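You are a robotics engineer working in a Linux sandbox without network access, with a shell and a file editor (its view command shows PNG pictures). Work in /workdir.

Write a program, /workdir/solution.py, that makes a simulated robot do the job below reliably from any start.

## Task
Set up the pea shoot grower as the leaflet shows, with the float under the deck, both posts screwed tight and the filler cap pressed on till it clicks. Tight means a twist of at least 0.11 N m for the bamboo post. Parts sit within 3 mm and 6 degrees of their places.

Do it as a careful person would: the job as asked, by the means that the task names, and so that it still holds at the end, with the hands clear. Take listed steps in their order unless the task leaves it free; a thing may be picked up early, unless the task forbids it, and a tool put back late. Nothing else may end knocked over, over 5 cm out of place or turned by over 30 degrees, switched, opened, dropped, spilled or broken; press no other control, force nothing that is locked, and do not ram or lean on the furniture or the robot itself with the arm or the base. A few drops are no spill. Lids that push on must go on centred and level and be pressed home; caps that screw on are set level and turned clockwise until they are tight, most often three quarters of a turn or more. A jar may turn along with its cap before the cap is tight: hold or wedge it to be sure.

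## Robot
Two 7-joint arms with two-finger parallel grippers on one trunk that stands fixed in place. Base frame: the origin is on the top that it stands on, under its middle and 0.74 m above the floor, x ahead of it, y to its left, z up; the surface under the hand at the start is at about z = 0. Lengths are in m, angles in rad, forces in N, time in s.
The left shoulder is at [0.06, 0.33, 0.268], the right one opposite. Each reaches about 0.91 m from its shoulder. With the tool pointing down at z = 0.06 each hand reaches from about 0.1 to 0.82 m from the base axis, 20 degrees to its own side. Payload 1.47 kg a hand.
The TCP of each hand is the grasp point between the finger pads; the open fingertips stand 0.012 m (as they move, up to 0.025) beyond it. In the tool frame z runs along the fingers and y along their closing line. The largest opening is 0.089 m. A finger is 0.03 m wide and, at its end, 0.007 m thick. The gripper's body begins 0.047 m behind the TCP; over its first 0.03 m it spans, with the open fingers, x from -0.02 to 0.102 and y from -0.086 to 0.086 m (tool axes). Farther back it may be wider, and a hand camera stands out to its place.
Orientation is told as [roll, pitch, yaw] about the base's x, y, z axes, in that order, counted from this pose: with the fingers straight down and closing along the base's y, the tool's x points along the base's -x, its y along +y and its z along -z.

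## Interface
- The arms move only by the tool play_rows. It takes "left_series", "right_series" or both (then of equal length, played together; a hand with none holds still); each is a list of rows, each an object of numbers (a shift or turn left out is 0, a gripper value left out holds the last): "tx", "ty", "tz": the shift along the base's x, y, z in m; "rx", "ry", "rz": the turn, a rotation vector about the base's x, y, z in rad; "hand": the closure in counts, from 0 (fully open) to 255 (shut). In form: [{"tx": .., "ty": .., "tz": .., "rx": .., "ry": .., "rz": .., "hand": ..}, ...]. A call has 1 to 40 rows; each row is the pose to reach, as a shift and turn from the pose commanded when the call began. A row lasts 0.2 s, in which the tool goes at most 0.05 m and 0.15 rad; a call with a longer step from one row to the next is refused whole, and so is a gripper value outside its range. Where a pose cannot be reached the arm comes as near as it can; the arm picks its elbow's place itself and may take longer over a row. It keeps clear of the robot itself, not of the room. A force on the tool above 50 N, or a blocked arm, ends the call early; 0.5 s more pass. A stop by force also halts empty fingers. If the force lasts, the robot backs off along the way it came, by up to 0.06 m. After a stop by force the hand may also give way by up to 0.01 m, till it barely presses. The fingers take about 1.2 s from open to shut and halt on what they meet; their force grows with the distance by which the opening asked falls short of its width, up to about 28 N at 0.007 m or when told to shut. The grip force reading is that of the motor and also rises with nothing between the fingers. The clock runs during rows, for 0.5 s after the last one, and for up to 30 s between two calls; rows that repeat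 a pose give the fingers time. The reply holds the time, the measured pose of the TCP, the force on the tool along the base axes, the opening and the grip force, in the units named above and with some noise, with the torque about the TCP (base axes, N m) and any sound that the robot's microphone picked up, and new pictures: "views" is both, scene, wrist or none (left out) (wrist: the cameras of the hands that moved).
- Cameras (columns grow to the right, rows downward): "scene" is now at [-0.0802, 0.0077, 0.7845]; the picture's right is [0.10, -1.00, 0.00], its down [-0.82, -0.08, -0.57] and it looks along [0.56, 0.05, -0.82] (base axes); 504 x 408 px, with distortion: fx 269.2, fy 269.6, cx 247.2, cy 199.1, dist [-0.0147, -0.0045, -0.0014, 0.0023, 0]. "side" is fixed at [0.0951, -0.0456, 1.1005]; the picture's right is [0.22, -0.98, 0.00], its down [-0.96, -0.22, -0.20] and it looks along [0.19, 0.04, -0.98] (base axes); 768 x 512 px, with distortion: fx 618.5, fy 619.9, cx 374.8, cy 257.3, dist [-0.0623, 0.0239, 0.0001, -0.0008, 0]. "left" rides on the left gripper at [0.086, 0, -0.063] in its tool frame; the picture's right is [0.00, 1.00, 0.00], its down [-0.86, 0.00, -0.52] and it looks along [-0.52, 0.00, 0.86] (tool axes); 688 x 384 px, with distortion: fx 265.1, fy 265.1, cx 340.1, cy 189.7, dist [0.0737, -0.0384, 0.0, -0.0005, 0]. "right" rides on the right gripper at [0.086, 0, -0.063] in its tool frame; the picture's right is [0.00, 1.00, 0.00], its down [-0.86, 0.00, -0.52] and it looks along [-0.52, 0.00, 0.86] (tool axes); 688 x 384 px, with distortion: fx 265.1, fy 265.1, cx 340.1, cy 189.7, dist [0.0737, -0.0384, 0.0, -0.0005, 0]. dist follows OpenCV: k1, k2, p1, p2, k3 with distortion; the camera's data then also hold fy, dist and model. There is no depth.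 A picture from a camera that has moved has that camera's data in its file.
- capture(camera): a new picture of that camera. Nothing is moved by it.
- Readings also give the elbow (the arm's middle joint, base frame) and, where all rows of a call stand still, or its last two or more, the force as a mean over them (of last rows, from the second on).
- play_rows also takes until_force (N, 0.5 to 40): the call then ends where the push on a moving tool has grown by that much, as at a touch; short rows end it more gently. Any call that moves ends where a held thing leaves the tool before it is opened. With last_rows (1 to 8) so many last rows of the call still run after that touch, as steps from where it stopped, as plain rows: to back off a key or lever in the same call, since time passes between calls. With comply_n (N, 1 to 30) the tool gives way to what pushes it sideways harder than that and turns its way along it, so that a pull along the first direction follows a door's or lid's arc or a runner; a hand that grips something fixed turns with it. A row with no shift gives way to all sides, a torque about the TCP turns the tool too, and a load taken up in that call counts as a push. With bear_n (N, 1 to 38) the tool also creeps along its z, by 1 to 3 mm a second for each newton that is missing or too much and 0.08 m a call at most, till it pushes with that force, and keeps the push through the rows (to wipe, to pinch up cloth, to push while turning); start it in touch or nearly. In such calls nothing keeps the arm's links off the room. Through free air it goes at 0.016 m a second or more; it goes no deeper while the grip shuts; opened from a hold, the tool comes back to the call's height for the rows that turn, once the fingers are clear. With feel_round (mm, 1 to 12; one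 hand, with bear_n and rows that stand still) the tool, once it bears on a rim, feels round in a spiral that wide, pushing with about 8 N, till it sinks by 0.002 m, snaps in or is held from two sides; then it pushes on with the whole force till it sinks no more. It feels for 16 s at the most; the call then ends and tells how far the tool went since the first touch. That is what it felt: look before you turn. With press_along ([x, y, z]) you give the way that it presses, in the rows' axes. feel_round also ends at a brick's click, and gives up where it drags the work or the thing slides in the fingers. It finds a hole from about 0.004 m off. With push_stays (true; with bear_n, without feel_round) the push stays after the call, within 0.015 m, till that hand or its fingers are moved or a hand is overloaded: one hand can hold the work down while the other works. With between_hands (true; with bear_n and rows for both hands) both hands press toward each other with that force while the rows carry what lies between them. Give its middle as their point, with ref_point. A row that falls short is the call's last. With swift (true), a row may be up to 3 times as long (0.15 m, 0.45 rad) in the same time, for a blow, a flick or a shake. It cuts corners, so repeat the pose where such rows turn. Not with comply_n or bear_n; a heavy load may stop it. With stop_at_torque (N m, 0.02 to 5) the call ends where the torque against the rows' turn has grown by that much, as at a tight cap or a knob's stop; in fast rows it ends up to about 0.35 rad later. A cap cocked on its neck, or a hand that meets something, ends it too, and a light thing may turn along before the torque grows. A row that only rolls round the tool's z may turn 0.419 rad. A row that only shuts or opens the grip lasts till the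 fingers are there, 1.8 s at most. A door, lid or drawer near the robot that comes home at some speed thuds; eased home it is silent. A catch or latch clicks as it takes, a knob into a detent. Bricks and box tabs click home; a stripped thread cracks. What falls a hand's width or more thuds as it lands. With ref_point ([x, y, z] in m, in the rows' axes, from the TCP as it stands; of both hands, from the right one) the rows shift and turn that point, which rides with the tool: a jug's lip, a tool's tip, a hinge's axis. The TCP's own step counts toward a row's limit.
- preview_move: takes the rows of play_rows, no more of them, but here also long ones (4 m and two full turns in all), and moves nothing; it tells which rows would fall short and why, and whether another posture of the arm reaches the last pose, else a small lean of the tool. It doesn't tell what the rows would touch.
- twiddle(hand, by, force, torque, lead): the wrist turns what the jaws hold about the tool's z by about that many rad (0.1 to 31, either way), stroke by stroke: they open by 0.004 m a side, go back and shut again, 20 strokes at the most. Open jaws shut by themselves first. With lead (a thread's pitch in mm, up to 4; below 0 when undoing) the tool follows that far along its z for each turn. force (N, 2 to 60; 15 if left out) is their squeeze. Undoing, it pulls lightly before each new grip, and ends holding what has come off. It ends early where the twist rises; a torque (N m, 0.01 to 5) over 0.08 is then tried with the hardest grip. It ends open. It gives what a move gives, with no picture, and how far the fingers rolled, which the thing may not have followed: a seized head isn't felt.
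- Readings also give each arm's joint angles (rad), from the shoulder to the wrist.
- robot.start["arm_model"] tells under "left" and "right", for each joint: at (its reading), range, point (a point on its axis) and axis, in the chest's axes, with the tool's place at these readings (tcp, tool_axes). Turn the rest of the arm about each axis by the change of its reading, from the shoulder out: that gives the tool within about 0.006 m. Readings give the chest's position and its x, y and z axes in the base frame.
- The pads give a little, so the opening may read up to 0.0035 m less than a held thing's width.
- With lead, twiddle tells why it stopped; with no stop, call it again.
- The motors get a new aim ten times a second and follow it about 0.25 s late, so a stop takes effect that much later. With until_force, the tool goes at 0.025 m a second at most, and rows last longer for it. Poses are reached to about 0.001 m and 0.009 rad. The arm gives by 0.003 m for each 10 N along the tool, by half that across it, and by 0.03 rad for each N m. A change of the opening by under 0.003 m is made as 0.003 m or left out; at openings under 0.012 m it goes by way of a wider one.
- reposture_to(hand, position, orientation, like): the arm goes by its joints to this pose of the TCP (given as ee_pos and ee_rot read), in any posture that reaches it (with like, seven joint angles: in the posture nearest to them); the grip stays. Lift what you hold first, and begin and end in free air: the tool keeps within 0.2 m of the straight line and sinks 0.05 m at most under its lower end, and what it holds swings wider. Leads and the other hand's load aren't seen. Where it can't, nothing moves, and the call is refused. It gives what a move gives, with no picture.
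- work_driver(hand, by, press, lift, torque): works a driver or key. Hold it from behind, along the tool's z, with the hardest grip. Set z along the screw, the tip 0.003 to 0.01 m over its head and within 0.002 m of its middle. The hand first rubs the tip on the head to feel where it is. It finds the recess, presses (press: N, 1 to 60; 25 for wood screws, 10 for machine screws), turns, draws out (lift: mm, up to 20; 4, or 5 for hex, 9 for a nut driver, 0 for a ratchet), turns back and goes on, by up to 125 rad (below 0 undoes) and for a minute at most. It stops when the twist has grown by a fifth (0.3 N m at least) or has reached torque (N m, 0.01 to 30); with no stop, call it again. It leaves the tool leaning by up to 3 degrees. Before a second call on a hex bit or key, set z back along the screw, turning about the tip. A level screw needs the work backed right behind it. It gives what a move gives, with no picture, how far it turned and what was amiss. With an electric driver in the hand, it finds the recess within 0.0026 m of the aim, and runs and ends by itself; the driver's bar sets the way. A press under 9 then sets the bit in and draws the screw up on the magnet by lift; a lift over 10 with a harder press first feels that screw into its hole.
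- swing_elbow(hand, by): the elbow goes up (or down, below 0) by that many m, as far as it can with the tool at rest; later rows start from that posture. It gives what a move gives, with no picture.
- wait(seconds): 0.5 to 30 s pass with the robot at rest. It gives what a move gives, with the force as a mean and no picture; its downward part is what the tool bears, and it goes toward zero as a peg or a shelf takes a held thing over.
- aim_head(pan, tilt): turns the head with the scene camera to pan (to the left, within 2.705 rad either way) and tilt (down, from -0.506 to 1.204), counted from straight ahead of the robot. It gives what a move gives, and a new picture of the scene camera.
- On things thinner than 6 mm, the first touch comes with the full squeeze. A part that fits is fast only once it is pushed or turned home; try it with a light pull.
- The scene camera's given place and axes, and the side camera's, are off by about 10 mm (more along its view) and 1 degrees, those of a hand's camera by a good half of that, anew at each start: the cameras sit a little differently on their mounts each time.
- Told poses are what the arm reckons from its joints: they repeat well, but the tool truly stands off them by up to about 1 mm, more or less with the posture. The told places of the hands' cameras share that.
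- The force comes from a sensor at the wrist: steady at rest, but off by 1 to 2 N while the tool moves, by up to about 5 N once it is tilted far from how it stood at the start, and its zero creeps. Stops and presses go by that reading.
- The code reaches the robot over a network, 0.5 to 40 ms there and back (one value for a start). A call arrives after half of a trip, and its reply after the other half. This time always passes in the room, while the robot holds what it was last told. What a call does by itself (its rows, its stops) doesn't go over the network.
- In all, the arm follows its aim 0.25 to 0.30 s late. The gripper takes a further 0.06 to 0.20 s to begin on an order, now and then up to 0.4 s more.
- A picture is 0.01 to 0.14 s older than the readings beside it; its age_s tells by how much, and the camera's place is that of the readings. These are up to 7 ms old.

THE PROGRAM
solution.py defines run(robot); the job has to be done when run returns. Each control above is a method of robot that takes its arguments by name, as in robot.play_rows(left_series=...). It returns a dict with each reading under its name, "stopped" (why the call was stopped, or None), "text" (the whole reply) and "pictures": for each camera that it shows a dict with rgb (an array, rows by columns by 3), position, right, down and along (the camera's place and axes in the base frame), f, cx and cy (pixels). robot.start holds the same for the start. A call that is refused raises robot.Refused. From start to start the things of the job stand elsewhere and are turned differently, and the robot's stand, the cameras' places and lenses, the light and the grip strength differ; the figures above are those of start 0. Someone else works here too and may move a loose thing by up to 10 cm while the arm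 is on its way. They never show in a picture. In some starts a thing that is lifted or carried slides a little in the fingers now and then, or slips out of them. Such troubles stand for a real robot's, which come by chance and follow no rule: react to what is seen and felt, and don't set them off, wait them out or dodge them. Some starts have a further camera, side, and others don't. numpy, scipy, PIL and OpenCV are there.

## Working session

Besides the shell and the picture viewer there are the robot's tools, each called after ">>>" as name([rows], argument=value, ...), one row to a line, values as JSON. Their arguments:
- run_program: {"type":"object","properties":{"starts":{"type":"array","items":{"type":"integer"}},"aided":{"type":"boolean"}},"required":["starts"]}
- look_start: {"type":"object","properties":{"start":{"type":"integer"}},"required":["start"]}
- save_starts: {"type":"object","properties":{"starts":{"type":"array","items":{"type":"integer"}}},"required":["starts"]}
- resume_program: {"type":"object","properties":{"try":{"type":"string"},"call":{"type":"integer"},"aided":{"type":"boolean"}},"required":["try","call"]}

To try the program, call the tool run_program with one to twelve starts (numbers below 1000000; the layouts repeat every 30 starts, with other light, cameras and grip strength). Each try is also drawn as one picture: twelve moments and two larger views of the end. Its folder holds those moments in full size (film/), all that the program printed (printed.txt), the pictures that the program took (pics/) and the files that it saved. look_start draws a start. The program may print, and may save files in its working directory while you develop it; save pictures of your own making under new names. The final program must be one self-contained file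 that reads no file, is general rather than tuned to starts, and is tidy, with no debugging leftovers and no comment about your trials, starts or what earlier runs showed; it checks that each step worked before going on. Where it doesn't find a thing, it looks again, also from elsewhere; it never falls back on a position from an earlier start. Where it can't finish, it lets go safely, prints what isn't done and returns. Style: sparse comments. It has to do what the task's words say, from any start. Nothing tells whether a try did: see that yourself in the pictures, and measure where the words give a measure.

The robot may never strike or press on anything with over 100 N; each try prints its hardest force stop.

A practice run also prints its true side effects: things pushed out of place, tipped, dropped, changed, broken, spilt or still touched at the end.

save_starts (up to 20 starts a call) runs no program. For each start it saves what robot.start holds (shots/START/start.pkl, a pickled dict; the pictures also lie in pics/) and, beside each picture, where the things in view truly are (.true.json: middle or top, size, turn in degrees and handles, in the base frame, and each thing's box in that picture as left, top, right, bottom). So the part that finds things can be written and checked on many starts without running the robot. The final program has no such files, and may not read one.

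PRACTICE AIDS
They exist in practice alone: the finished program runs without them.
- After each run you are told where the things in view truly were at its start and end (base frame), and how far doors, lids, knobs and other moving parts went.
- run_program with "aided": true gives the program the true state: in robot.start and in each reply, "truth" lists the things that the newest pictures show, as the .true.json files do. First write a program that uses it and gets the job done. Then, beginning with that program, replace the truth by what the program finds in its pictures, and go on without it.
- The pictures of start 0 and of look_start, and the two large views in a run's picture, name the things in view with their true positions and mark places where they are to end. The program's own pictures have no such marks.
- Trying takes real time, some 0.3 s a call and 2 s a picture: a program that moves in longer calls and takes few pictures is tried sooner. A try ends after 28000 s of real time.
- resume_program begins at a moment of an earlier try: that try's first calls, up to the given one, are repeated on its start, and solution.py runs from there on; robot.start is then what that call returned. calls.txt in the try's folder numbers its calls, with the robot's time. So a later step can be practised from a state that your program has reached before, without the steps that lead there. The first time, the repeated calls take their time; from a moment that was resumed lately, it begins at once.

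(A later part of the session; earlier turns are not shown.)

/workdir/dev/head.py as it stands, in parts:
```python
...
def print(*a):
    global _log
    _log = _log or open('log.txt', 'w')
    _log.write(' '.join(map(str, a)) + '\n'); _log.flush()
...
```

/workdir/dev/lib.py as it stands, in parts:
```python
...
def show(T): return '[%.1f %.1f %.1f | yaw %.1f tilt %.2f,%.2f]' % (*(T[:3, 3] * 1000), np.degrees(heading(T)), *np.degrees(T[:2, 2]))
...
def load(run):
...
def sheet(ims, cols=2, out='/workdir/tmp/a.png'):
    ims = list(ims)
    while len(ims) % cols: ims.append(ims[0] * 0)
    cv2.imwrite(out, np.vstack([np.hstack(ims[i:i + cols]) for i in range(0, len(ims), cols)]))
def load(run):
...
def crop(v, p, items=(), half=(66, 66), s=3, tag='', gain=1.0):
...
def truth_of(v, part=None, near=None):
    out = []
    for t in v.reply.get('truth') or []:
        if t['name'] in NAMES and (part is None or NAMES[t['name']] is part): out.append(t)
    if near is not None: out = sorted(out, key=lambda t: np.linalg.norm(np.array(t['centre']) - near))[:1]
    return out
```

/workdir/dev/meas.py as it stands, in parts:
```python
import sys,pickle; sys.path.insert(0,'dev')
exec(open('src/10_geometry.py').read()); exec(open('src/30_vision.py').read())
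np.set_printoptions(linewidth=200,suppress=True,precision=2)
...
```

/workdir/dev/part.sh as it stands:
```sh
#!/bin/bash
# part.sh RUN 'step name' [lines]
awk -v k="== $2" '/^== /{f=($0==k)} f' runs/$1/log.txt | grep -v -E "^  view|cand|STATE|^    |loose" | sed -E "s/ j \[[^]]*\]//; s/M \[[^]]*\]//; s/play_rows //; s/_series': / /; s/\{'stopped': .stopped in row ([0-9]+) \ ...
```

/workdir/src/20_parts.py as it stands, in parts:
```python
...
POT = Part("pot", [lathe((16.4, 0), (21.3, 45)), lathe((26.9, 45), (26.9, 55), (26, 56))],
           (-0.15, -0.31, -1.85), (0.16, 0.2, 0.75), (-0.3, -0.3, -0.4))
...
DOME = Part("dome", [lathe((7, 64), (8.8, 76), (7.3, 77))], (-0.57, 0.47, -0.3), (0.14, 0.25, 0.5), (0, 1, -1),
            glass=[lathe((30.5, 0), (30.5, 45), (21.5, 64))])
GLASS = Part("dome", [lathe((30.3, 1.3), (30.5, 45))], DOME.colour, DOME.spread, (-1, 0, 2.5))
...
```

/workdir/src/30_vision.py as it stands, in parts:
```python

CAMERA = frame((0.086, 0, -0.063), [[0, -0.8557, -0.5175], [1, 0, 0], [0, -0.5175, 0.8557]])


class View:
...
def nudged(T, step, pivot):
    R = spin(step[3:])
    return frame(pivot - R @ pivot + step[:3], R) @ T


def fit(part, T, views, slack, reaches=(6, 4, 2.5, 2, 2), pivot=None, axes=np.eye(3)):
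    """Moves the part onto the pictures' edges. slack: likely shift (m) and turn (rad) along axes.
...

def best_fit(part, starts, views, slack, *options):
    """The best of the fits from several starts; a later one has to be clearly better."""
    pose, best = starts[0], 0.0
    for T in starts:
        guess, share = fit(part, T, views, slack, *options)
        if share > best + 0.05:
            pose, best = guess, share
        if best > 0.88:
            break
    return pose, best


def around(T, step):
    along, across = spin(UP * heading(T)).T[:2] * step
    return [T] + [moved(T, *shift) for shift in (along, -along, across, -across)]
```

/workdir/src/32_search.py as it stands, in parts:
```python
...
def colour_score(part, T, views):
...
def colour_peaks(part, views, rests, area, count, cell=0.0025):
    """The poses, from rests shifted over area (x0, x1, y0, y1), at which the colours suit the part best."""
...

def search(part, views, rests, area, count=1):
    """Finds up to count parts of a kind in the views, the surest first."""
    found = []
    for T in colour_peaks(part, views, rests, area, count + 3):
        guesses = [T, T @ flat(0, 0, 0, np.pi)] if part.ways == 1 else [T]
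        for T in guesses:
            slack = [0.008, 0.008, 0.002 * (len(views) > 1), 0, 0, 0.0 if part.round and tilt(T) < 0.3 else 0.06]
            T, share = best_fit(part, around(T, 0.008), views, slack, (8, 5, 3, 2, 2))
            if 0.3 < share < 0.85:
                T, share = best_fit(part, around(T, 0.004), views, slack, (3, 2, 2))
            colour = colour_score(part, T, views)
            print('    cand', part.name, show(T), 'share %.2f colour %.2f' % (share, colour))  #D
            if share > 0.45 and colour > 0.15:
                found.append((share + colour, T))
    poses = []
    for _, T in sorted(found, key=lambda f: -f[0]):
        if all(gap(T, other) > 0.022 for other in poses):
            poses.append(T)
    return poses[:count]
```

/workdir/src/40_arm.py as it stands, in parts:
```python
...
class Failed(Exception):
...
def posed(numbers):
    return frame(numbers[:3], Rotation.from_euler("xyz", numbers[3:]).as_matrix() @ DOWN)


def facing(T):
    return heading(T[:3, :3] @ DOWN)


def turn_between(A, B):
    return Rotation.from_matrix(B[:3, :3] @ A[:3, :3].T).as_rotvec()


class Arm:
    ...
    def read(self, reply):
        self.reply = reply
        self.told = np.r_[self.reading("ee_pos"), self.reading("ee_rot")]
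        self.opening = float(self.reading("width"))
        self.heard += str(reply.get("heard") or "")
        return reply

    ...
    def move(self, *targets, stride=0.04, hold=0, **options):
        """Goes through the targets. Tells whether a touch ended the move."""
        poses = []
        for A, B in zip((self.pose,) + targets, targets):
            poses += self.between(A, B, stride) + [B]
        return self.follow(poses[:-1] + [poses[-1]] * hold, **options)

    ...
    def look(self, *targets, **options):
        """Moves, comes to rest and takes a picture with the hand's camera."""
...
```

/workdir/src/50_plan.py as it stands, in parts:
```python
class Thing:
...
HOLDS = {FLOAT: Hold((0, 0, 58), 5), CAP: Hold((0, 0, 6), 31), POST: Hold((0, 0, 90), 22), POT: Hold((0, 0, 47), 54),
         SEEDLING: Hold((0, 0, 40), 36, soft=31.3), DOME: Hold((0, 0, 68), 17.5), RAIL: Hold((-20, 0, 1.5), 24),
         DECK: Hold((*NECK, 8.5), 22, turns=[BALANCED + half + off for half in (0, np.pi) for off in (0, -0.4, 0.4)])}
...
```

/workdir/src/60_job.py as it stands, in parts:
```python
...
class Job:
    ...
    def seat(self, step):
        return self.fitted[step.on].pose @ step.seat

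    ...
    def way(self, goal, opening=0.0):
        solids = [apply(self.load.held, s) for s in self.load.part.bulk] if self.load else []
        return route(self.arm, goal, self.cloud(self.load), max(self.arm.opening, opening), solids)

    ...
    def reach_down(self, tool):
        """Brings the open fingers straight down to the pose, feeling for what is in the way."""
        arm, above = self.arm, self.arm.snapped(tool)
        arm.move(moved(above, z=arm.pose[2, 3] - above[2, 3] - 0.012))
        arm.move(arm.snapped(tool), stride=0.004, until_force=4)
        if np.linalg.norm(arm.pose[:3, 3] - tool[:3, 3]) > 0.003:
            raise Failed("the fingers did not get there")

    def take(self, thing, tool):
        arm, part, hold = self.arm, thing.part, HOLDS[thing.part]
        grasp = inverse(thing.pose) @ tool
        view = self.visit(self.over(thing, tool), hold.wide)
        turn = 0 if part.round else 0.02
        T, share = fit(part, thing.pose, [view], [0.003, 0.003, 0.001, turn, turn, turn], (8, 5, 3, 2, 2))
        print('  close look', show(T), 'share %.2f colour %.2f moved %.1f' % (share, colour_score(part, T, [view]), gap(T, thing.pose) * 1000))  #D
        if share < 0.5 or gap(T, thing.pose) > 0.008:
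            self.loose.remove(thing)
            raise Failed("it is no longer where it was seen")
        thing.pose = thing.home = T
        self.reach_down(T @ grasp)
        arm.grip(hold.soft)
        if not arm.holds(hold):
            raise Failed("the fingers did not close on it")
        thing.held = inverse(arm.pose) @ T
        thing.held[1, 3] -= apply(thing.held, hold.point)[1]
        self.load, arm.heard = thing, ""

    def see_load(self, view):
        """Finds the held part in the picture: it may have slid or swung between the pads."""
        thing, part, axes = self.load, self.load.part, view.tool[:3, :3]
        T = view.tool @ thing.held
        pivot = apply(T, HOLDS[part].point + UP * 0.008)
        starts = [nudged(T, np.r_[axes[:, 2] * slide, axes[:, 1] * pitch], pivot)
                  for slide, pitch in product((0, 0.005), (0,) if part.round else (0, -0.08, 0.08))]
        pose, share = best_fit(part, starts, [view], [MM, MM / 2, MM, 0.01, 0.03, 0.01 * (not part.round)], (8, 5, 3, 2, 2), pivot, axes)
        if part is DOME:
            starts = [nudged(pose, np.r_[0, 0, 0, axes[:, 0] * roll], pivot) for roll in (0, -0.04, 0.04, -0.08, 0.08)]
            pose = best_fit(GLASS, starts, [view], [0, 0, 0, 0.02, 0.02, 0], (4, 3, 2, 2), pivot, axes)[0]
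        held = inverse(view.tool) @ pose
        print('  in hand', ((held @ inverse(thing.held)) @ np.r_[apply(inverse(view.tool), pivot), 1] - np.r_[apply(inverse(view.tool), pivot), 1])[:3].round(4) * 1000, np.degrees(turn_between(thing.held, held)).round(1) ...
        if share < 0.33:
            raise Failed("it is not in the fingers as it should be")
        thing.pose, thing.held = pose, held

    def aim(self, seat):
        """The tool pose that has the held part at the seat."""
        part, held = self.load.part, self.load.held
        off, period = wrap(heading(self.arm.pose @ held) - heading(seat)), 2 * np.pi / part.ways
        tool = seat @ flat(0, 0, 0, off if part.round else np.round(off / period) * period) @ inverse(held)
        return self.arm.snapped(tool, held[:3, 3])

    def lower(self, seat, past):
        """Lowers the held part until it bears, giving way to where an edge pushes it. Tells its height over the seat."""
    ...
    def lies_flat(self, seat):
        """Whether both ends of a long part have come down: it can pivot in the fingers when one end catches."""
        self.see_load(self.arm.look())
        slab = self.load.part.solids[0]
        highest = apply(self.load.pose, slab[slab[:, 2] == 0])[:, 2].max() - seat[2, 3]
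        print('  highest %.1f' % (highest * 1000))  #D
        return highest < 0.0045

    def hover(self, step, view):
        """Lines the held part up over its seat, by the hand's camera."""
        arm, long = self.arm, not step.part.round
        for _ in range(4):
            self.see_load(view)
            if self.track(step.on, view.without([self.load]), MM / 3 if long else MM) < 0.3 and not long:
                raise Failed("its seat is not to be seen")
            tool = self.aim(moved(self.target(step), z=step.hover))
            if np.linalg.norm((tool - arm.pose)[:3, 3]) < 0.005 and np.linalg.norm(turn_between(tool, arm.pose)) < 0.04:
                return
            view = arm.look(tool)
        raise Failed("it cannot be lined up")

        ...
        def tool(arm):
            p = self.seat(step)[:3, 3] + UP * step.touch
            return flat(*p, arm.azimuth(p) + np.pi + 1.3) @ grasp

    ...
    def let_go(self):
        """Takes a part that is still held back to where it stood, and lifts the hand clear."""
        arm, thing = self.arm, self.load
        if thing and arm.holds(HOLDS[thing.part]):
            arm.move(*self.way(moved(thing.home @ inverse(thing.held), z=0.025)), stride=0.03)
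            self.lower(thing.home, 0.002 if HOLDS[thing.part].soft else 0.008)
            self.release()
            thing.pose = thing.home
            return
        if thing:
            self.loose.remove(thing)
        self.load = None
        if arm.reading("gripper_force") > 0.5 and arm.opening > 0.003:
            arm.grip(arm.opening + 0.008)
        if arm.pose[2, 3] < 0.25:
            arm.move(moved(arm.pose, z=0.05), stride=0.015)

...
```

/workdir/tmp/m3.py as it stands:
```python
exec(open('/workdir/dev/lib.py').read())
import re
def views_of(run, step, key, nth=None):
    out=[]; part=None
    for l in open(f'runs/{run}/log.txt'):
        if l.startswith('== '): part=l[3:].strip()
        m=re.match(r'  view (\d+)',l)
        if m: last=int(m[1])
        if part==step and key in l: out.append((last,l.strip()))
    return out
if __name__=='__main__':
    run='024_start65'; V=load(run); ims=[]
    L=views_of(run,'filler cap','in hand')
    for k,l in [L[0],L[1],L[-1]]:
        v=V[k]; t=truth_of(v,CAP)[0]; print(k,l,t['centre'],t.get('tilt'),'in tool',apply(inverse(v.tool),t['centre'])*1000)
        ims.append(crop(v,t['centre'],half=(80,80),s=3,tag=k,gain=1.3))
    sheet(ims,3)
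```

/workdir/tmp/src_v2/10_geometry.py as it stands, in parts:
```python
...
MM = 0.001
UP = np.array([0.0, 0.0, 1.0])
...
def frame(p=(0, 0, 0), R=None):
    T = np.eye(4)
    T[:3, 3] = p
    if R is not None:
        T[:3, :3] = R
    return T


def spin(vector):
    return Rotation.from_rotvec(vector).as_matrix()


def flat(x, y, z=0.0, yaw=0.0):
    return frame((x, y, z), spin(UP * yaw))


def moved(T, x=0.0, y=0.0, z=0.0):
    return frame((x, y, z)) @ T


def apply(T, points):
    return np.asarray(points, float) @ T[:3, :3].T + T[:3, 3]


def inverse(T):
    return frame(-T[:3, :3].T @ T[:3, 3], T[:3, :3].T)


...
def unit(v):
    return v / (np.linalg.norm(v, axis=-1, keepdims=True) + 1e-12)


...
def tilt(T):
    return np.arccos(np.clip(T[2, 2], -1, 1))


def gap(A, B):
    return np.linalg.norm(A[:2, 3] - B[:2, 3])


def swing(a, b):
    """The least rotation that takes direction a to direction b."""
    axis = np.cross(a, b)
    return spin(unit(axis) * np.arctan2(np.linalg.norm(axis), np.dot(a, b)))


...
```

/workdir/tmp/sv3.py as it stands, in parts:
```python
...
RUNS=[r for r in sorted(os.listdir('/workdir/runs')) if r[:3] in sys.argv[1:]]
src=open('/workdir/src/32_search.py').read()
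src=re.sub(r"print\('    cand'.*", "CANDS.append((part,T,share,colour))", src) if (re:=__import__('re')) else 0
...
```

View /workdir/tmp/a.png

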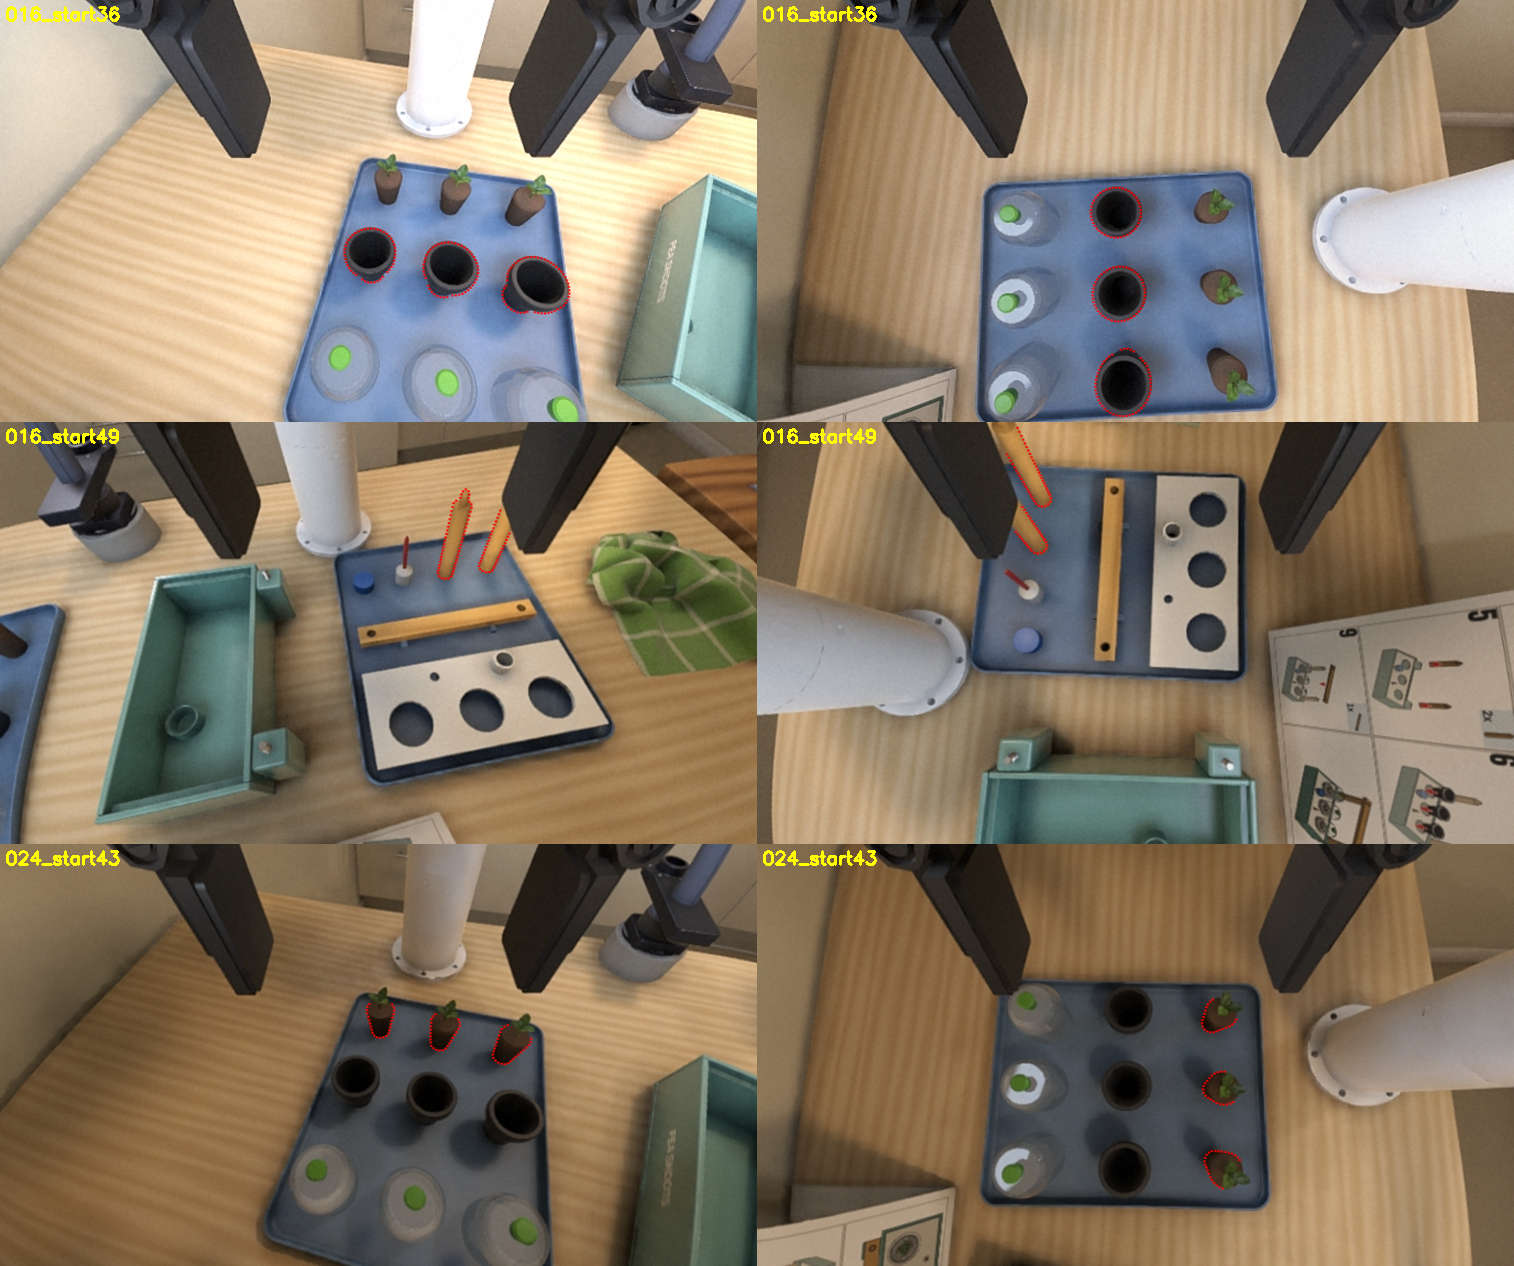

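```bash
cd /workdir && python3 - <<'EOF'
s=open('src/32_search.py').read()
i=s.index('def search(')
s=s[:i]+'''def search(part, views, rests, area, count=1):
    """Finds up to count parts of a kind in the views, the surest first."""
    found = []
    slack = [0.008, 0.008, 0.002 * (len(views) > 1), 0, 0, 0.06 * (not part.round)]
    for peak in colour_peaks(part, views, rests, area, count + (14 if part.round else 3)):
        for T in [peak, peak @ flat(0, 0, 0, np.pi)] if part.ways == 1 else [peak]:
            T, share = best_fit(part, around(T, 0.008), views, slack, (8, 5, 3, 2, 2))
            for step in (0.004, 0.007):
                if 0.2 < share < 0.85:
                    T, share = best_fit(part, around(T, step), views, slack, (3, 2, 2))
            colour = colour_score(part, T, views)
            print('    cand', part.name, show(T), 'share %.2f colour %.2f' % (share, colour))  #D
            if share > 0.5 and share * colour > 0.1:
                found.append((share + colour / 2, T))
        best = []
        for score, T in sorted(found, key=lambda f: -f[0]):
            if len(best) < count and all(gap(T, other) > 0.022 for _, other in best):
                best.append((score, T))
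        if sum(score > 1.05 for score, _ in best) == count and part.round:
            break
    return [T for _, T in best] if found else []
'''
open('src/32_search.py','w').write(s)
EOF
time OMP_NUM_THREADS=1 python3 tmp/sv3.py 015 016 024
```

```text
015_start0 tr 0.8 tr 0.8 | fl 1 de 0 po 1 se 2 do 1 po 1 se 1 do 1 po 1 se 1 do 1 ra 1 fi 0 po 1 po 1 cpu 13
015_start31 tr 0.2 tr 1.2 | fl 1 de 1 po 1 se 1 do 1 po 1 se 0 do 1 po 1 se 1 do 1 ra 1 fi 1 po 1 po 1 cpu 11
015_start32 tr 1.0 tr 0.8 | fl 1 de 1 po 1 se 2 do 1 po 1 se 2 do 1 po 2 se 2 do 2 ra 0 fi 1 po 1 po 1 cpu 13
016_start33 tr 1.5 tr 1.4 | fl 2 de 2 po 1 se 1 do 0 po 1 se 1 do 1 po 0 se 1 do 1 ra 2 fi 2 po 2 po 3 cpu 13
016_start34 tr 0.4 tr 1.1 | fl 1 de 1 po 1 se 1 do 1 po 1 se 1 do 1 po 1 se 1 do 1 ra 1 fi 2 po 1 po 1 cpu 12
016_start35 tr 0.7 tr 1.2 | fl 1 de 1 po 1 se 2 do 1 po 2 se 1 do 1 po 2 se 2 do 1 ra 2 fi 2 po 1 po 1 cpu 14
016_start36 tr 1.3 tr 2.2 | fl 0 de 1 po 1 se 1 do 2 po 2 se 2 do 1 po 1 se 1 do 2 ra 0 fi 1 po 1 po 1 cpu 12
016_start37 tr 1.2 tr 0.7 | fl 1 de 1 po 1 se 1 do 2 po 1 se 2 do 2 po 1 se 0 do 2 ra 1 fi 1 po 1 po 1 cpu 13
016_start38 tr 1.1 tr 1.5 | fl 1 de 2 po 1 se 1 do 1 po 0 se 1 do 0 po 1 se 1 do 1 ra 1 fi 2 po 1 po 1 cpu 9
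016_start49 tr 0.8 tr 1.9 | fl 1 de 2 po 1 se 1 do 1 po 1 se 1 do 1 po 1 se 2 do 1 ra 1 fi 2 po 2 po 1 cpu 12
016_start57 tr 0.7 tr 1.4 | fl 0 de 1 po 1 se 1 do 1 po 1 se 1 do 1 po 1 se 1 do 0 ra 1 fi 1 po 0 po 0 cpu 10
024_start39 tr 0.5 tr 1.3 | fl 1 de 2 po 1 se 1 do 1 po 1 se 1 do 1 po 1 se 1 do 1 ra 2 fi 2 po 1 po 1 cpu 12
024_start40 tr 0.5 tr 0.5 | fl 1 de 1 po 1 se 1 do 1 po 1 se 1 do 1 po 1 se 0 do 0 ra 0 fi 0 po 1 po 1 cpu 13
024_start41 tr 0.5 tr 1.2 | fl 1 de 0 po 1 se 1 do 1 po 1 se 2 do 2 po 1 se 2 do 1 ra 1 fi 2 po 1 po 1 cpu 10
024_start42 tr 1.9 tr 1.3 | fl 1 de 0 po 2 se 2 do 1 po 2 se 2 do 1 po 2 se 2 do 1 ra 0 fi 0 po 0 po 1 cpu 16
024_start43 tr 1.1 tr 1.1 | fl 1 de 2 po 1 se 1 do 1 po 1 se 1 do 1 po 1 se 0 do 0 ra 1 fi 1 po 1 po 1 cpu 12
024_start44 tr 0.1 tr 0.9 | fl 1 de 2 po 1 se 1 do 1 po 1 se 1 do 1 po 2 se 2 do 1 ra 2 fi 1 po 1 po 1 cpu 11
024_start45 tr 0.9 tr 1.2 | fl 1 de 2 po 0 se 1 do 0 po 1 se 1 do 0 po 1 se 1 do 1 ra 2 fi 3 po 2 po 2 cpu 13
024_start46 tr 0.2 tr 0.6 | fl 1 de 2 po 1 se 1 do 0 po 1 se 2 do 1 po 1 se 1 do 1 ra 2 fi 2 po 1 po 1 cpu 13
024_start65 tr 1.6 tr 1.2 | fl 1 de 1 po 2 se 2 do 1 po 2 se 2 do 1 po 1 se 2 do 2 ra 2 fi 2 po 1 po 1 cpu 13
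024_start66 tr 2.5 tr 1.7 | fl 1 de 1 po 1 se 1 do 1 po 0 se 0 do 1 po 1 se 1 do 0 ra 1 fi 1 po 2 po 2 cpu 13
024_start68 tr 1.5 tr 1.2 | fl 2 de 2 po 1 se 2 do 1 po 1 se 1 do 1 po 1 se 1 do 1 ra 2 fi 2 po 2 po 2 cpu 12
024_start87 tr 1.0 tr 2.5 | fl 1 de 2 po 1 se 2 do 1 po 1 se 2 do 1 po 2 se 2 do 1 ra 1 fi 2 po 1 po 1 cpu 12
deck TRUE lowest [[0.96, 0.65], [0.98, 0.75], [0.97, 0.76], [0.92, 0.81]] FALSE best [[0.64, 0.58], [0.64, 0.58], [0.64, 0.57], [0.64, 0.56], [0.64, 0.51]]
dome TRUE lowest [[0.65, 0.72], [0.94, 0.54], [0.72, 0.75], [0.97, 0.57]] FALSE best [[0.52, 0.17], [0.46, 0.17], [0.39, 0.19], [0.0, 0.0]]
filler cap TRUE lowest [[1.0, 0.27], [0.98, 0.3], [0.9, 0.35], [0.98, 0.37]] FALSE best [[0, 0]]
float TRUE lowest [[0.52, 0.36], [0.63, 0.32], [0.55, 0.44], [0.69, 0.38]] FALSE best [[0.44, 0.35], [0.15, 0.14], [0.14, 0.15], [0.14, 0.12], [0.15, 0.1]]
post TRUE lowest [[0.98, 0.32], [0.92, 0.41], [1.0, 0.42], [0.98, 0.43]] FALSE best [[0.17, 0.35], [0.14, 0.34], [0.12, 0.38], [0.12, 0.36], [0.12, 0.34]]
pot TRUE lowest [[0.38, 0.17], [0.36, 0.21], [0.29, 0.27], [0.38, 0.23]] FALSE best [[0.43, 0.3], [0.46, 0.25], [0.34, 0.32], [0.32, 0.33], [0.38, 0.27]]
rail TRUE lowest [[0.75, 0.76], [0.84, 0.75], [0.83, 0.75], [0.88, 0.74]] FALSE best [[0.69, 0.66], [0.69, 0.65], [0.69, 0.65], [0.69, 0.62], [0.67, 0.63]]
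seedling TRUE lowest [[1.0, 0.16], [0.94, 0.2], [1.0, 0.19], [1.0, 0.19]] FALSE best [[0.53, 0.23], [0.3, 0.26], [0.3, 0.25], [0.3, 0.21], [0.2, 0.26]]
trough TRUE lowest [[0.64, 0.23], [0.9, 0.25], [0.8, 0.4], [0.78, 0.49]] FALSE best [[0.75, 0.53], [0.77, 0.51], [0.77, 0.51], [0.77, 0.51], [0.77, 0.51]]
real	2m30.910s
user	4m39.863s
sys	0m2.480s
```

```bash
cd /workdir && python3 - <<'EOF'
s=open('src/60_job.py').read()
def rep(a,b,cnt=1):
    global s
    assert s.count(a)==cnt,(a,s.count(a))
    s=s.replace(a,b)
rep('''        turn = 0 if part.round else 0.02
        T, share = fit(part, thing.pose, [view], [0.003, 0.003, 0.001, turn, turn, turn], (8, 5, 3, 2, 2))
''','''        turn = 0 if part.round else 0.02
        starts = [nudged(thing.pose, np.r_[UP * rise, thing.pose[:3, 1] * pitch], thing.pose[:3, 3])
                  for rise, pitch in product((0, -0.004, 0.004), (0, -0.035, 0.035))]
        T, share = best_fit(part, around(thing.pose, 0.003) if part.round else starts, [view], [0.003, 0.003, 0.001, turn, turn, turn], WIDE)
''')
rep('''        thing.pose = thing.home = T
        self.reach_down(T @ grasp)
''','''        thing.pose = thing.home = T
        self.reach_down(T @ grasp)
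''')
rep('''        thing.held = inverse(arm.pose) @ T
''','''        thing.taken, thing.held = arm.pose, inverse(arm.pose) @ T
''')
i=s.index('    def see_load'); j=s.index('    def aim(')
s=s[:i]+'''    def find_load(self, view):
        """The held part's pose in the picture, if it is seen: it may have slid or swung between the pads."""
        part, closing = self.load.part, view.tool[:3, 1]
        T, axes = view.tool @ self.load.held, np.c_[np.cross(closing, UP), closing, UP]
        pivot = apply(T, HOLDS[part].point + UP * 0.008)
        starts = [nudged(T, np.r_[-UP * slide, closing * pitch], pivot)
                  for slide, pitch in product((0, 0.005), (0,) if part.round else (0, -0.08, 0.08))]
        slack = [0.0004, 0.0004, MM, 0.01, 0.01 if part.round else 0.03, 0.01 * (not part.round)]
        pose, share = best_fit(part, starts, [view], slack, WIDE, pivot, axes, enough=0.45 if part.round else 0.88)
        if part is DOME:
            starts = [nudged(pose, np.r_[0, 0, 0, axes[:, 0] * roll], pivot) for roll in (0, -0.04, 0.04, -0.08, 0.08)]
            pose = best_fit(GLASS, starts, [view], [0, 0, 0, 0.02, 0.02, 0], (4, 3, 2, 2), pivot, axes)[0]
        print('  in hand', ((apply(pose @ inverse(T), pivot) - pivot) @ axes * 1000).round(1), np.degrees(turn_between(T, pose) @ axes).round(1), 'share %.2f' % share)  #D
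        return pose if share > 0.33 else None

'''+s[j:]
rep('''        self.see_load(self.arm.look())
        slab = self.load.part.solids[0]
        highest = apply(self.load.pose, slab[slab[:, 2] == 0])[:, 2].max() - seat[2, 3]
        print('  highest %.1f' % (highest * 1000))  #D
        return highest < 0.0045
''','''        pose, slab = self.find_load(self.arm.look()), self.load.part.solids[0]
        if pose is not None: print('  highest %.1f' % ((apply(pose, slab[slab[:, 2] == 0])[:, 2].max() - seat[2, 3]) * 1000))  #D
        return pose is None or apply(pose, slab[slab[:, 2] == 0])[:, 2].max() < seat[2, 3] + 0.0045
''')
rep('''            self.see_load(view)
            if self.track''','''            pose = self.find_load(view)
            if pose is None:
                raise Failed("it is not in the fingers as it should be")
            self.load.pose, self.load.held = pose, inverse(view.tool) @ pose
            if self.track''')
rep('''            arm.move(*self.way(moved(thing.home @ inverse(thing.held), z=0.025)), stride=0.03)
            self.lower(thing.home, 0.002 if HOLDS[thing.part].soft else 0.008)
''','''            arm.move(*self.way(moved(thing.taken, z=0.025)), stride=0.03)
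            arm.move(moved(thing.taken, z=-MM), stride=0.0015, until_force=3.5)
''')
open('src/60_job.py','w').write(s)

s=open('src/30_vision.py').read()
rep('''def best_fit(part, starts, views, slack, *options):''','''def best_fit(part, starts, views, slack, *options, enough=0.88):''')
rep('''        if best > 0.88:''','''        if best > enough:''')
rep('''[1, 0, 0], [0, -0.5175, 0.8557]])
''','''[1, 0, 0], [0, -0.5175, 0.8557]])
WIDE = (8, 5, 3, 2, 2)
''')
open('src/30_vision.py','w').write(s)
s=open('src/32_search.py').read()
rep('slack, (8, 5, 3, 2, 2))','slack, WIDE)')
open('src/32_search.py','w').write(s)
EOF
cat > tmp/ih.py <<'EOF'
exec(open('/workdir/tmp/m3.py').read().split("if __name__")[0])
import os, collections
from multiprocessing import Pool
RUNS=[r for r in sorted(os.listdir('runs')) if r[:3] in sys.argv[1:]]
class R:
    start={f'{s}_{k}':v for s in('left','right') for k,v in dict(ee_pos=[0,0,0],ee_rot=[0,0,0],width=.08).items()}
def nums(t): return np.array(re.findall(r'-?\d+\.?\d*',t),float)
def one(run):
    V=load(run); out=[]; job=Job(R()); P={p.name:p for p in HOLDS}; part=None; T=None; tool=None
    for l in open(f'runs/{run}/log.txt'):
        if l.startswith('== '): part=P[l[3:].strip()]
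        m=re.match(r'  view (\d+)',l)
        if m: last=int(m[1])
        if l.startswith('  close look'):
            n=nums(l.split(']')[0]); T=frame(n[:3]/1000, swing(UP,unit(np.r_[np.radians(n[4:6]),1]))@spin(UP*np.radians(n[3]))); cv=V[last]; tool=None
            bias=np.r_[cv.tool[:3,3]-np.array(cv.reply[cv.side+'_ee_pos']), turn_between(posed(np.r_[cv.reply[cv.side+'_ee_pos'],cv.reply[cv.side+'_ee_rot']]),cv.tool)]
        if l.startswith('#') and T is not None and tool is None and "_series': 2}" in l and float(l.split(' w ')[1].split()[1])>0.5:
            n=nums(l.split('->')[1].split('F')[0]); tool=nudged(posed(n),bias,n[:3])
        if l.startswith('  in hand') and T is not None and tool is not None:
            th=Thing(part,T); th.held=inverse(tool)@T; th.held[1,3]-=apply(th.held,HOLDS[part].point)[1]; job.load=th
            v=V[last]; pose=job.find_load(v); prior=v.tool@th.held; T=None
            t=truth_of(v,part,prior[:3,3]+UP*part.height/2)
            if pose is None or not t: out.append((run,part.name,None,None,None)); continue
            a=spin(UP*facing(v.tool)); mid=(0,0,part.height/2)
            out.append((run,part.name,(apply(pose,mid)-t[0]['centre'])@a*1000,(apply(prior,mid)-t[0]['centre'])@a*1000,np.r_[np.degrees(tilt(pose)),t[0].get('tilt',0)]))
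    return out
if __name__=='__main__':
    with Pool(2) as Pl: res=sum(Pl.map(one,RUNS),[])
    for n in [p.name for p in HOLDS]:
        r=[x for x in res if x[1]==n and x[2] is not None]
        f=np.array([x[2] for x in r]); p=np.array([x[3] for x in r])
        print(n,len(r),'none',[x[0][-2:] for x in res if x[1]==n and x[2] is None],'fit',np.median(f,0),f.std(0),'prior',np.median(p,0),p.std(0))
        for x in r:
            if np.abs(x[2]-np.median(f,0)).max()>2: print('     ',x)
EOF
OMP_NUM_THREADS=1 python3 tmp/ih.py 024
```

```text
float 12 none [] fit [ 0.53  0.1  -0.46] [0.96 0.61 0.57] prior [ 0.54 -0.12 -0.32] [0.94 0.56 0.61]
filler cap 13 none [] fit [-0.19 -0.51 -0.47] [0.92 0.67 0.38] prior [-0.19 -0.75 -0.65] [0.92 0.64 0.57]
post 24 none [] fit [ 0.11 -0.07 -0.36] [0.96 0.54 0.71] prior [ 0.28 -0.22 -0.43] [0.95 0.58 0.86]
pot 36 none [] fit [ 0.07  0.15 -0.63] [1.06 0.74 1.14] prior [ 0.13 -0.04 -0.63] [1.05 0.77 1.04]
      ('024_start42', 'pot', array([-1.94, -1.11, -1.11]), array([-1.91, -0.93, -0.69]), array([0., 1.]))
      ('024_start42', 'pot', array([-0.59,  0.55, -3.04]), array([-0.5 ,  0.66, -2.94]), array([0., 0.]))
      ('024_start45', 'pot', array([ 3.54,  0.19, -3.63]), array([ 3.36, -0.07,  0.9 ]), array([0., 3.]))
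      ('024_start65', 'pot', array([ 2.13,  1.68, -4.93]), array([ 2.06,  1.7 , -0.49]), array([0.51, 1.  ]))
seedling 31 none ['65'] fit [ 0.23  0.1  -0.07] [1.08 0.61 1.13] prior [0.2  0.08 0.11] [1.07 0.6  1.01]
      ('024_start39', 'seedling', array([2.62, 0.26, 0.98]), array([2.56, 0.33, 0.86]), array([0.34, 0.  ]))
      ('024_start42', 'seedling', array([ 2.44,  0.94, -2.42]), array([ 2.45,  0.93, -2.38]), array([0.28, 0.  ]))
      ('024_start45', 'seedling', array([ 1.59, -0.05,  4.37]), array([ 1.58, -0.24,  4.32]), array([0.48, 1.  ]))
dome 27 none [] fit [-0.89  0.41 -0.47] [0.84 0.57 0.44] prior [-0.85  0.35 -0.75] [0.88 0.6  0.48]
rail 10 none [] fit [-0.41  0.34  0.36] [9.28 0.76 0.93] prior [-0.46  0.07  0.35] [9.21 0.65 2.3 ]
      ('024_start87', 'rail', array([-30.94,   1.44,  -1.06]), array([-30.71,   1.  ,  -2.9 ]), array([4.95, 4.  ]))
deck 13 none [] fit [-1.06 -0.23  0.55] [0.75 0.72 0.56] prior [-0.86 -0.63  0.79] [0.76 0.7  0.61]
```

```bash
cd /workdir && dev/part.sh 024_start87 rail 70; grep -n -E "cand rail|^    rail" runs/024_start87/log.txt; grep -n -B3 -A3 "in hand" runs/024_start45/log.txt | grep -E "in hand" | sed -n 6,10p;  python3 dev/sum.py 024_start65 024_start45 | grep "^pot"
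```

```text
== rail
#224 t663 right 23 -> [0.3725, -0.2381, 0.2924] [0.002, 0.0, -1.541] F [0.1, 0.1, -0.2]  w 0.0252 0.0 
#225 t665 right 9 -> [0.3594, -0.3996, 0.3301] [0.002, -0.004, -0.593] F [0.1, 0.3, -0.6]  w 0.0252 0.0 
#227 t669 left 13 -> [0.3183, 0.1483, 0.2035] [0.003, 0.502, 1.777] F [0.5, -0.38, 0.08]  w 0.0888 0.0 
  track trough [328.4 103.0 -0.1 y 11.8 tilt 0.00,0.00] share 0.93 moved 0.4
  track deck [0.7 -0.1 -0.0 y 0.3 tilt 0.00,0.00] share 0.90 moved 0.5
  plan 0.05 left [321.4 444.6 31.3 y -109.5 tilt 0.00,0.00] [333.1 178.4 213.9 | yaw -168.2 tilt 0.00,0.00]
#229 t675 left 27 -> [0.3211, 0.4447, 0.0642] [0.003, 0.002, -1.914] F [0.26, 0.08, -0.4]  w 0.0377 0.0 
  close look [318.3 423.6 5.9 y 69.9 tilt 0.37,0.87] share 0.51 colour 0.60 moved 4.2
#230 t676 left 1 -> [0.3249, 0.4434, 0.0523] [-0.007, -0.014, -1.914] F [0.0, -0.1, -0.3]  w 0.0377 0.1 
#231 t677 left 6, uf4 -> [0.3248, 0.4434, 0.0305] [0.003, -0.019, -1.923] F [0.0, -0.2, 0.2]  w 0.0377 0.1 
#232 t679 left 2 -> [0.3249, 0.4434, 0.0307] [0.003, -0.017, -1.923] F [-0.02, 0.0, 0.24]  w 0.0239 19.7 
#233 t684 left 22 -> [0.3322, 0.1789, 0.2405] [-0.004, -0.001, -2.939] F [0.15, -0.04, -0.91]  w 0.0239 19.3 
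  in hand [ 0.   0.3 -0.2] [0.  4.8 0.5] share 0.38
  track trough [328.4 102.8 0.3 y 11.8 tilt 0.00,0.00] share 0.93 moved 0.2
#234 t685 left 3 -> [0.3338, 0.1795, 0.2354] [0.004, -0.089, -2.932] F [-0.15, 0.04, -0.62]  w 0.0239 20.0 
  in hand [-0.2  0.  -0.1] [ 0.  -0.1  0. ] share 0.41
  track trough [328.5 102.6 0.2 y 11.7 tilt 0.00,0.00] share 0.90 moved 0.2
#235 t686 left 1 -> [0.3335, 0.1797, 0.2361] [0.003, -0.078, -2.932] F [-0.2, 0.2, -0.3]  w 0.0239 19.7 
#236 t691 left 21, uf3.5 -> [0.333, 0.1799, 0.2062] [0.005, -0.092, -2.932] F [0.2, 0.2, 2.0]  w 0.0239 19.6 
  lowered to [-0.8 0.5 -3.5 y -0.1 tilt 0.43,-0.05]
#237 t692 left 3 -> [0.333, 0.18, 0.2063] [0.005, -0.092, -2.932] F [0.18, 0.18, 1.66]  w 0.0239 19.7 
  in hand [-0.  -0.3 -0.5] [-0.  -3.6  0.2] share 0.29
rail: it is not in the fingers as it should be
#238 t697 left 20 -> [0.3249, 0.4446, 0.0509] [0.004, -0.098, -1.911] F [-0.1, -0.6, -0.7]  w 0.0239 19.6 
#239 t698 left 1 -> [0.3233, 0.4463, 0.052] [0.004, -0.098, -1.911] F [-0.2, -0.1, -0.6]  w 0.0239 19.8 
#240 t701 left 23, uf3.5 -> [0.3242, 0.4458, 0.0355] [0.004, -0.098, -1.913] F [-0.2, -0.2, 0.3]  w 0.0239 19.5 STOP 14 the force on the tool 
  lowered to [0.4 0.1 8.5 y 0.1 tilt -0.13,0.05]
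#241 t702 left 2 -> [0.3243, 0.4459, 0.0355] [0.004, -0.098, -1.913] F [-0.03, -0.07, -0.28]  w 0.0316 0.1 
#242 t704 left 6 -> [0.3243, 0.4452, 0.0915] [0.004, -0.098, -1.913] F [0.02, -0.21, -0.11]  w 0.0316 0.0 
#243 t708 left 15 -> [0.3999, 0.3305, 0.2805] [0.005, -0.002, 2.899] F [-0.19, -0.13, -0.19]  w 0.0888 0.1 
#244 t711 left 14 -> [0.3289, 0.332, 0.2801] [0.002, 0.403, 1.576] F [0.21, 0.2, -0.32]  w 0.0888 0.0 
#246 t714 left 7 -> [0.3178, 0.1474, 0.2037] [0.002, 0.492, 1.775] F [0.4, -0.88, -0.39]  w 0.0888 0.0 
  track trough [328.8 103.4 -0.1 y 11.8 tilt 0.00,0.00] share 0.93 moved 0.8
  track deck [0.8 -0.3 -0.0 y 0.3 tilt 0.00,0.00] share 1.00 moved 0.2
  plan 0.06 left [312.9 415.7 31.3 y -108.6 tilt 0.00,0.00] [333.4 178.8 213.8 | yaw -168.2 tilt 0.00,0.00]
#248 t720 left 28 -> [0.312, 0.4166, 0.0638] [-0.004, 0.002, -1.894] F [0.47, 0.39, -0.97]  w 0.0377 0.1 
  close look [308.2 396.2 8.0 y 70.3 tilt -0.84,-1.76] share 0.88 colour 0.75 moved 1.8
#249 t721 left 1 -> [0.313, 0.4143, 0.0522] [0.002, 0.038, -1.911] F [0.0, -0.1, -0.4]  w 0.0377 0.0 
#250 t723 left 5, uf4 -> [0.3133, 0.4143, 0.0352] [0.007, 0.03, -1.911] F [-0.1, -0.2, -0.1]  w 0.0377 0.0 
#251 t724 left 2 -> [0.3133, 0.4143, 0.0351] [0.007, 0.03, -1.911] F [-0.06, -0.27, -0.28]  w 0.0239 19.2 
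#252 t729 left 22 -> [0.3323, 0.1796, 0.2401] [-0.005, -0.004, -2.932] F [0.1, -0.03, -0.71]  w 0.0239 19.2 
  in hand [-0.1  0.5 -0.6] [-0.   0.9 -0.2] share 0.77
  track trough [328.8 103.1 0.4 y 11.8 tilt 0.00,0.00] share 0.94 moved 0.3
#253 t730 left 1 -> [0.3322, 0.1795, 0.2409] [0.003, -0.023, -2.932] F [0.3, -0.2, -0.5]  w 0.0239 19.8 
#254 t735 left 22, uf3.5 -> [0.3328, 0.1792, 0.2126] [0.005, -0.017, -2.934] F [0.5, -0.4, 0.7]  w 0.0239 20.1 STOP 22 the force on the tool 
  lowered to [0.1 -0.8 -1.1 y 0.1 tilt -0.23,-0.04]
#255 t737 left 3 -> [0.3328, 0.1792, 0.2126] [0.005, -0.017, -2.934] F [0.14, -0.5, 0.08]  w 0.0239 19.8 
  in hand [-0.1  0.   0.1] [ 0.  -0.4  0.1] share 0.75
  highest -0.8
#256 t738 left 2 -> [0.3319, 0.1789, 0.2125] [0.005, -0.017, -2.934] F [0.16, -0.3, -0.07]  w 0.0321 0.0 
#257 t740 left 6 -> [0.3319, 0.1795, 0.2614] [0.005, -0.017, -2.934] F [-0.07, -0.29, -0.06]  w 0.0321 0.1 
  track trough [328.6 102.8 0.0 y 11.6 tilt 0.00,0.00] share 0.90 moved 0.4
  CHECK flat [0.4 -0.3 0.0 y 0.2 tilt 0.00,0.00] share 0.82 colour 0.46
#259 t744 left 18 -> [0.3368, 0.059, 0.174] [0.004, 0.497, -1.367] F [0.23, -0.11, -0.65]  w 0.0888 0.0 
  track trough [329.0 102.6 -0.1 y 11.7 tilt 0.00,0.00] share 0.85 moved 0.5
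  track deck [1.1 -0.1 -0.0 y 0.3 tilt 0.00,0.00] share 0.85 moved 0.2
#260 t746 left 4 -> [0.3365, 0.0592, 0.2243] [0.004, 0.496, -1.367] F [0.0, 0.1, 0.0]  w 0.0888 0.1 
#261 t751 left 23 -> [0.3507, 0.2671, 0.2888] [-0.005, 0.194, 2.23] F [-0.1, 0.0, 0.1]  w 0.0888 0.0 
#262 t754 left 14 -> [0.3595, 0.4016, 0.3295] [0.004, 0.0, 0.6] F [0.5, 0.2, 0.0]  w 0.0888 0.0 
real 1276 cpu 32
100:    cand rail [314.7 425.7 5.4 | yaw 70.5 tilt 0.00,0.00] share 0.72 colour 0.70
101:    cand rail [307.3 406.1 4.8 | yaw 70.2 tilt 0.00,0.00] share 0.56 colour 0.57
102:    cand rail [322.9 445.0 10.8 | yaw 70.8 tilt 0.00,0.00] share 0.63 colour 0.56
103:    cand rail [334.8 478.9 11.3 | yaw 70.9 tilt 0.00,0.00] share 0.51 colour 0.52
119:    rail [314.7 425.7 5.4 | yaw 70.5 tilt 0.00,0.00] 
599:    cand rail [306.5 396.7 5.3 | yaw 71.4 tilt 0.00,0.00] share 0.85 colour 0.72
600:    cand rail [299.6 376.4 4.1 | yaw 70.9 tilt 0.00,0.00] share 0.55 colour 0.59
601:    cand rail [314.4 418.5 6.7 | yaw 71.2 tilt 0.00,0.00] share 0.64 colour 0.55
602:    cand rail [298.3 373.6 5.2 | yaw 71.5 tilt 0.00,0.00] share 0.60 colour 0.54
604:    rail [306.5 396.7 5.3 | yaw 71.4 tilt 0.00,0.00]
206:  in hand [-0.   0.  -0.1] [-0.  -0.6  0. ] share 0.93
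214:  in hand [ 0.1 -0.  -0.1] [ 0.  -0.6  0. ] share 0.95
222:  in hand [ 0.1 -0.  -0.1] [ 0.  -0.6  0. ] share 0.91
259:  in hand [-0.1  0.2 -0.5] [-0.1  0.5  0. ] share 0.86
294:  in hand [ 0.1  0.  -0.3] [0.  0.4 0. ] share 0.90
pot cl 0.89/0.35/0.6 ih [0.4 0.2 -0.1] [0. -0.6 0.] 0.58 lo [-0.8 0.2 -0.7] CK [0.2 0.5] 1.00/0.31
pot cl 0.85/0.26/0.6 ih [-0.1 0.1 -0.3] [-0. -0.7 -0.] 0.67 lo [-0.3 0.8 -0.6] CK [-0.3 0.6] 1.00/0.34
pot cl 0.93/0.26/1.4 ih [-1.3 0. 4.1] [0.1 -1.9 -0.] 0.54 lo [1.4 -0.4 -0.3] CK [-3.3 -1.0] 1.00/0.25
pot cl 0.71/0.30/1.4 ih [-0. 0.3 5.5] [-0.2 -0.5 -0.] 0.57 ih [-0.1 0. 0.2] [-0. -0.3 0.] 0.55 lo [0.2 -0.5 33.4] ih [0. -0.1 0.2] [0. -0.5 0.] 0.58 lo [0.4 0.7 -2.8] CK [0.8 -0.6] 0.83/0.35
pot cl 0.93/0.22/0.5 ih [-0. 0.1 4.] [0. -1.4 -0.] 0.78 ih [0.1 0. -0.1] [0. -0. -0.] 0.74 lo [-0.5 -0.6 -0.7] CK [-0.7 -0.6] 1.00/0.28
pot cl 0.81/0.32/0.7 ih [0.3 0.1 -0.] [0. -0.5 0.] 0.70 lo [0.2 0.4 -0.1] CK [-0.4 0.4] 0.94/0.36
```

```bash
cd /workdir && cat > tmp/v2.py <<'EOF'
exec(open('/workdir/tmp/m3.py').read().split("if __name__")[0])
ims=[]
for run,n in [('024_start65',2),('024_start45',0),('024_start42',1)]:
    V=load(run); k,l=views_of(run,'pot','in hand')[n]; v=V[k]; t=truth_of(v,POT,apply(v.tool,(0,0,0.04)))[0]
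    T=flat(*t['centre'])@frame((0,0,-POT.height/2)); print(l,t['centre'],t.get('tilt'))
    ims.append(crop(v,t['centre'],[(POT,T)],half=(120,100),s=2,tag=run,gain=2.0))
    ims.append(crop(v,t['centre'],[],half=(120,100),s=2,tag=run,gain=2.0))
sheet(ims[::2]+ims[1::2],3)
EOF
python3 tmp/v2.py
```

```text
in hand [-1.3  0.   4.1] [ 0.1 -1.9 -0. ] share 0.54 [0.41, -0.033, 0.107] 1
in hand [-0.   0.3  5.5] [-0.2 -0.5 -0. ] share 0.57 [0.401, 0.058, 0.105] 3
in hand [ 0.2 -0.2  0.5] [-0.  -0.5  0. ] share 0.75 [0.342, -0.021, 0.106] 1
```

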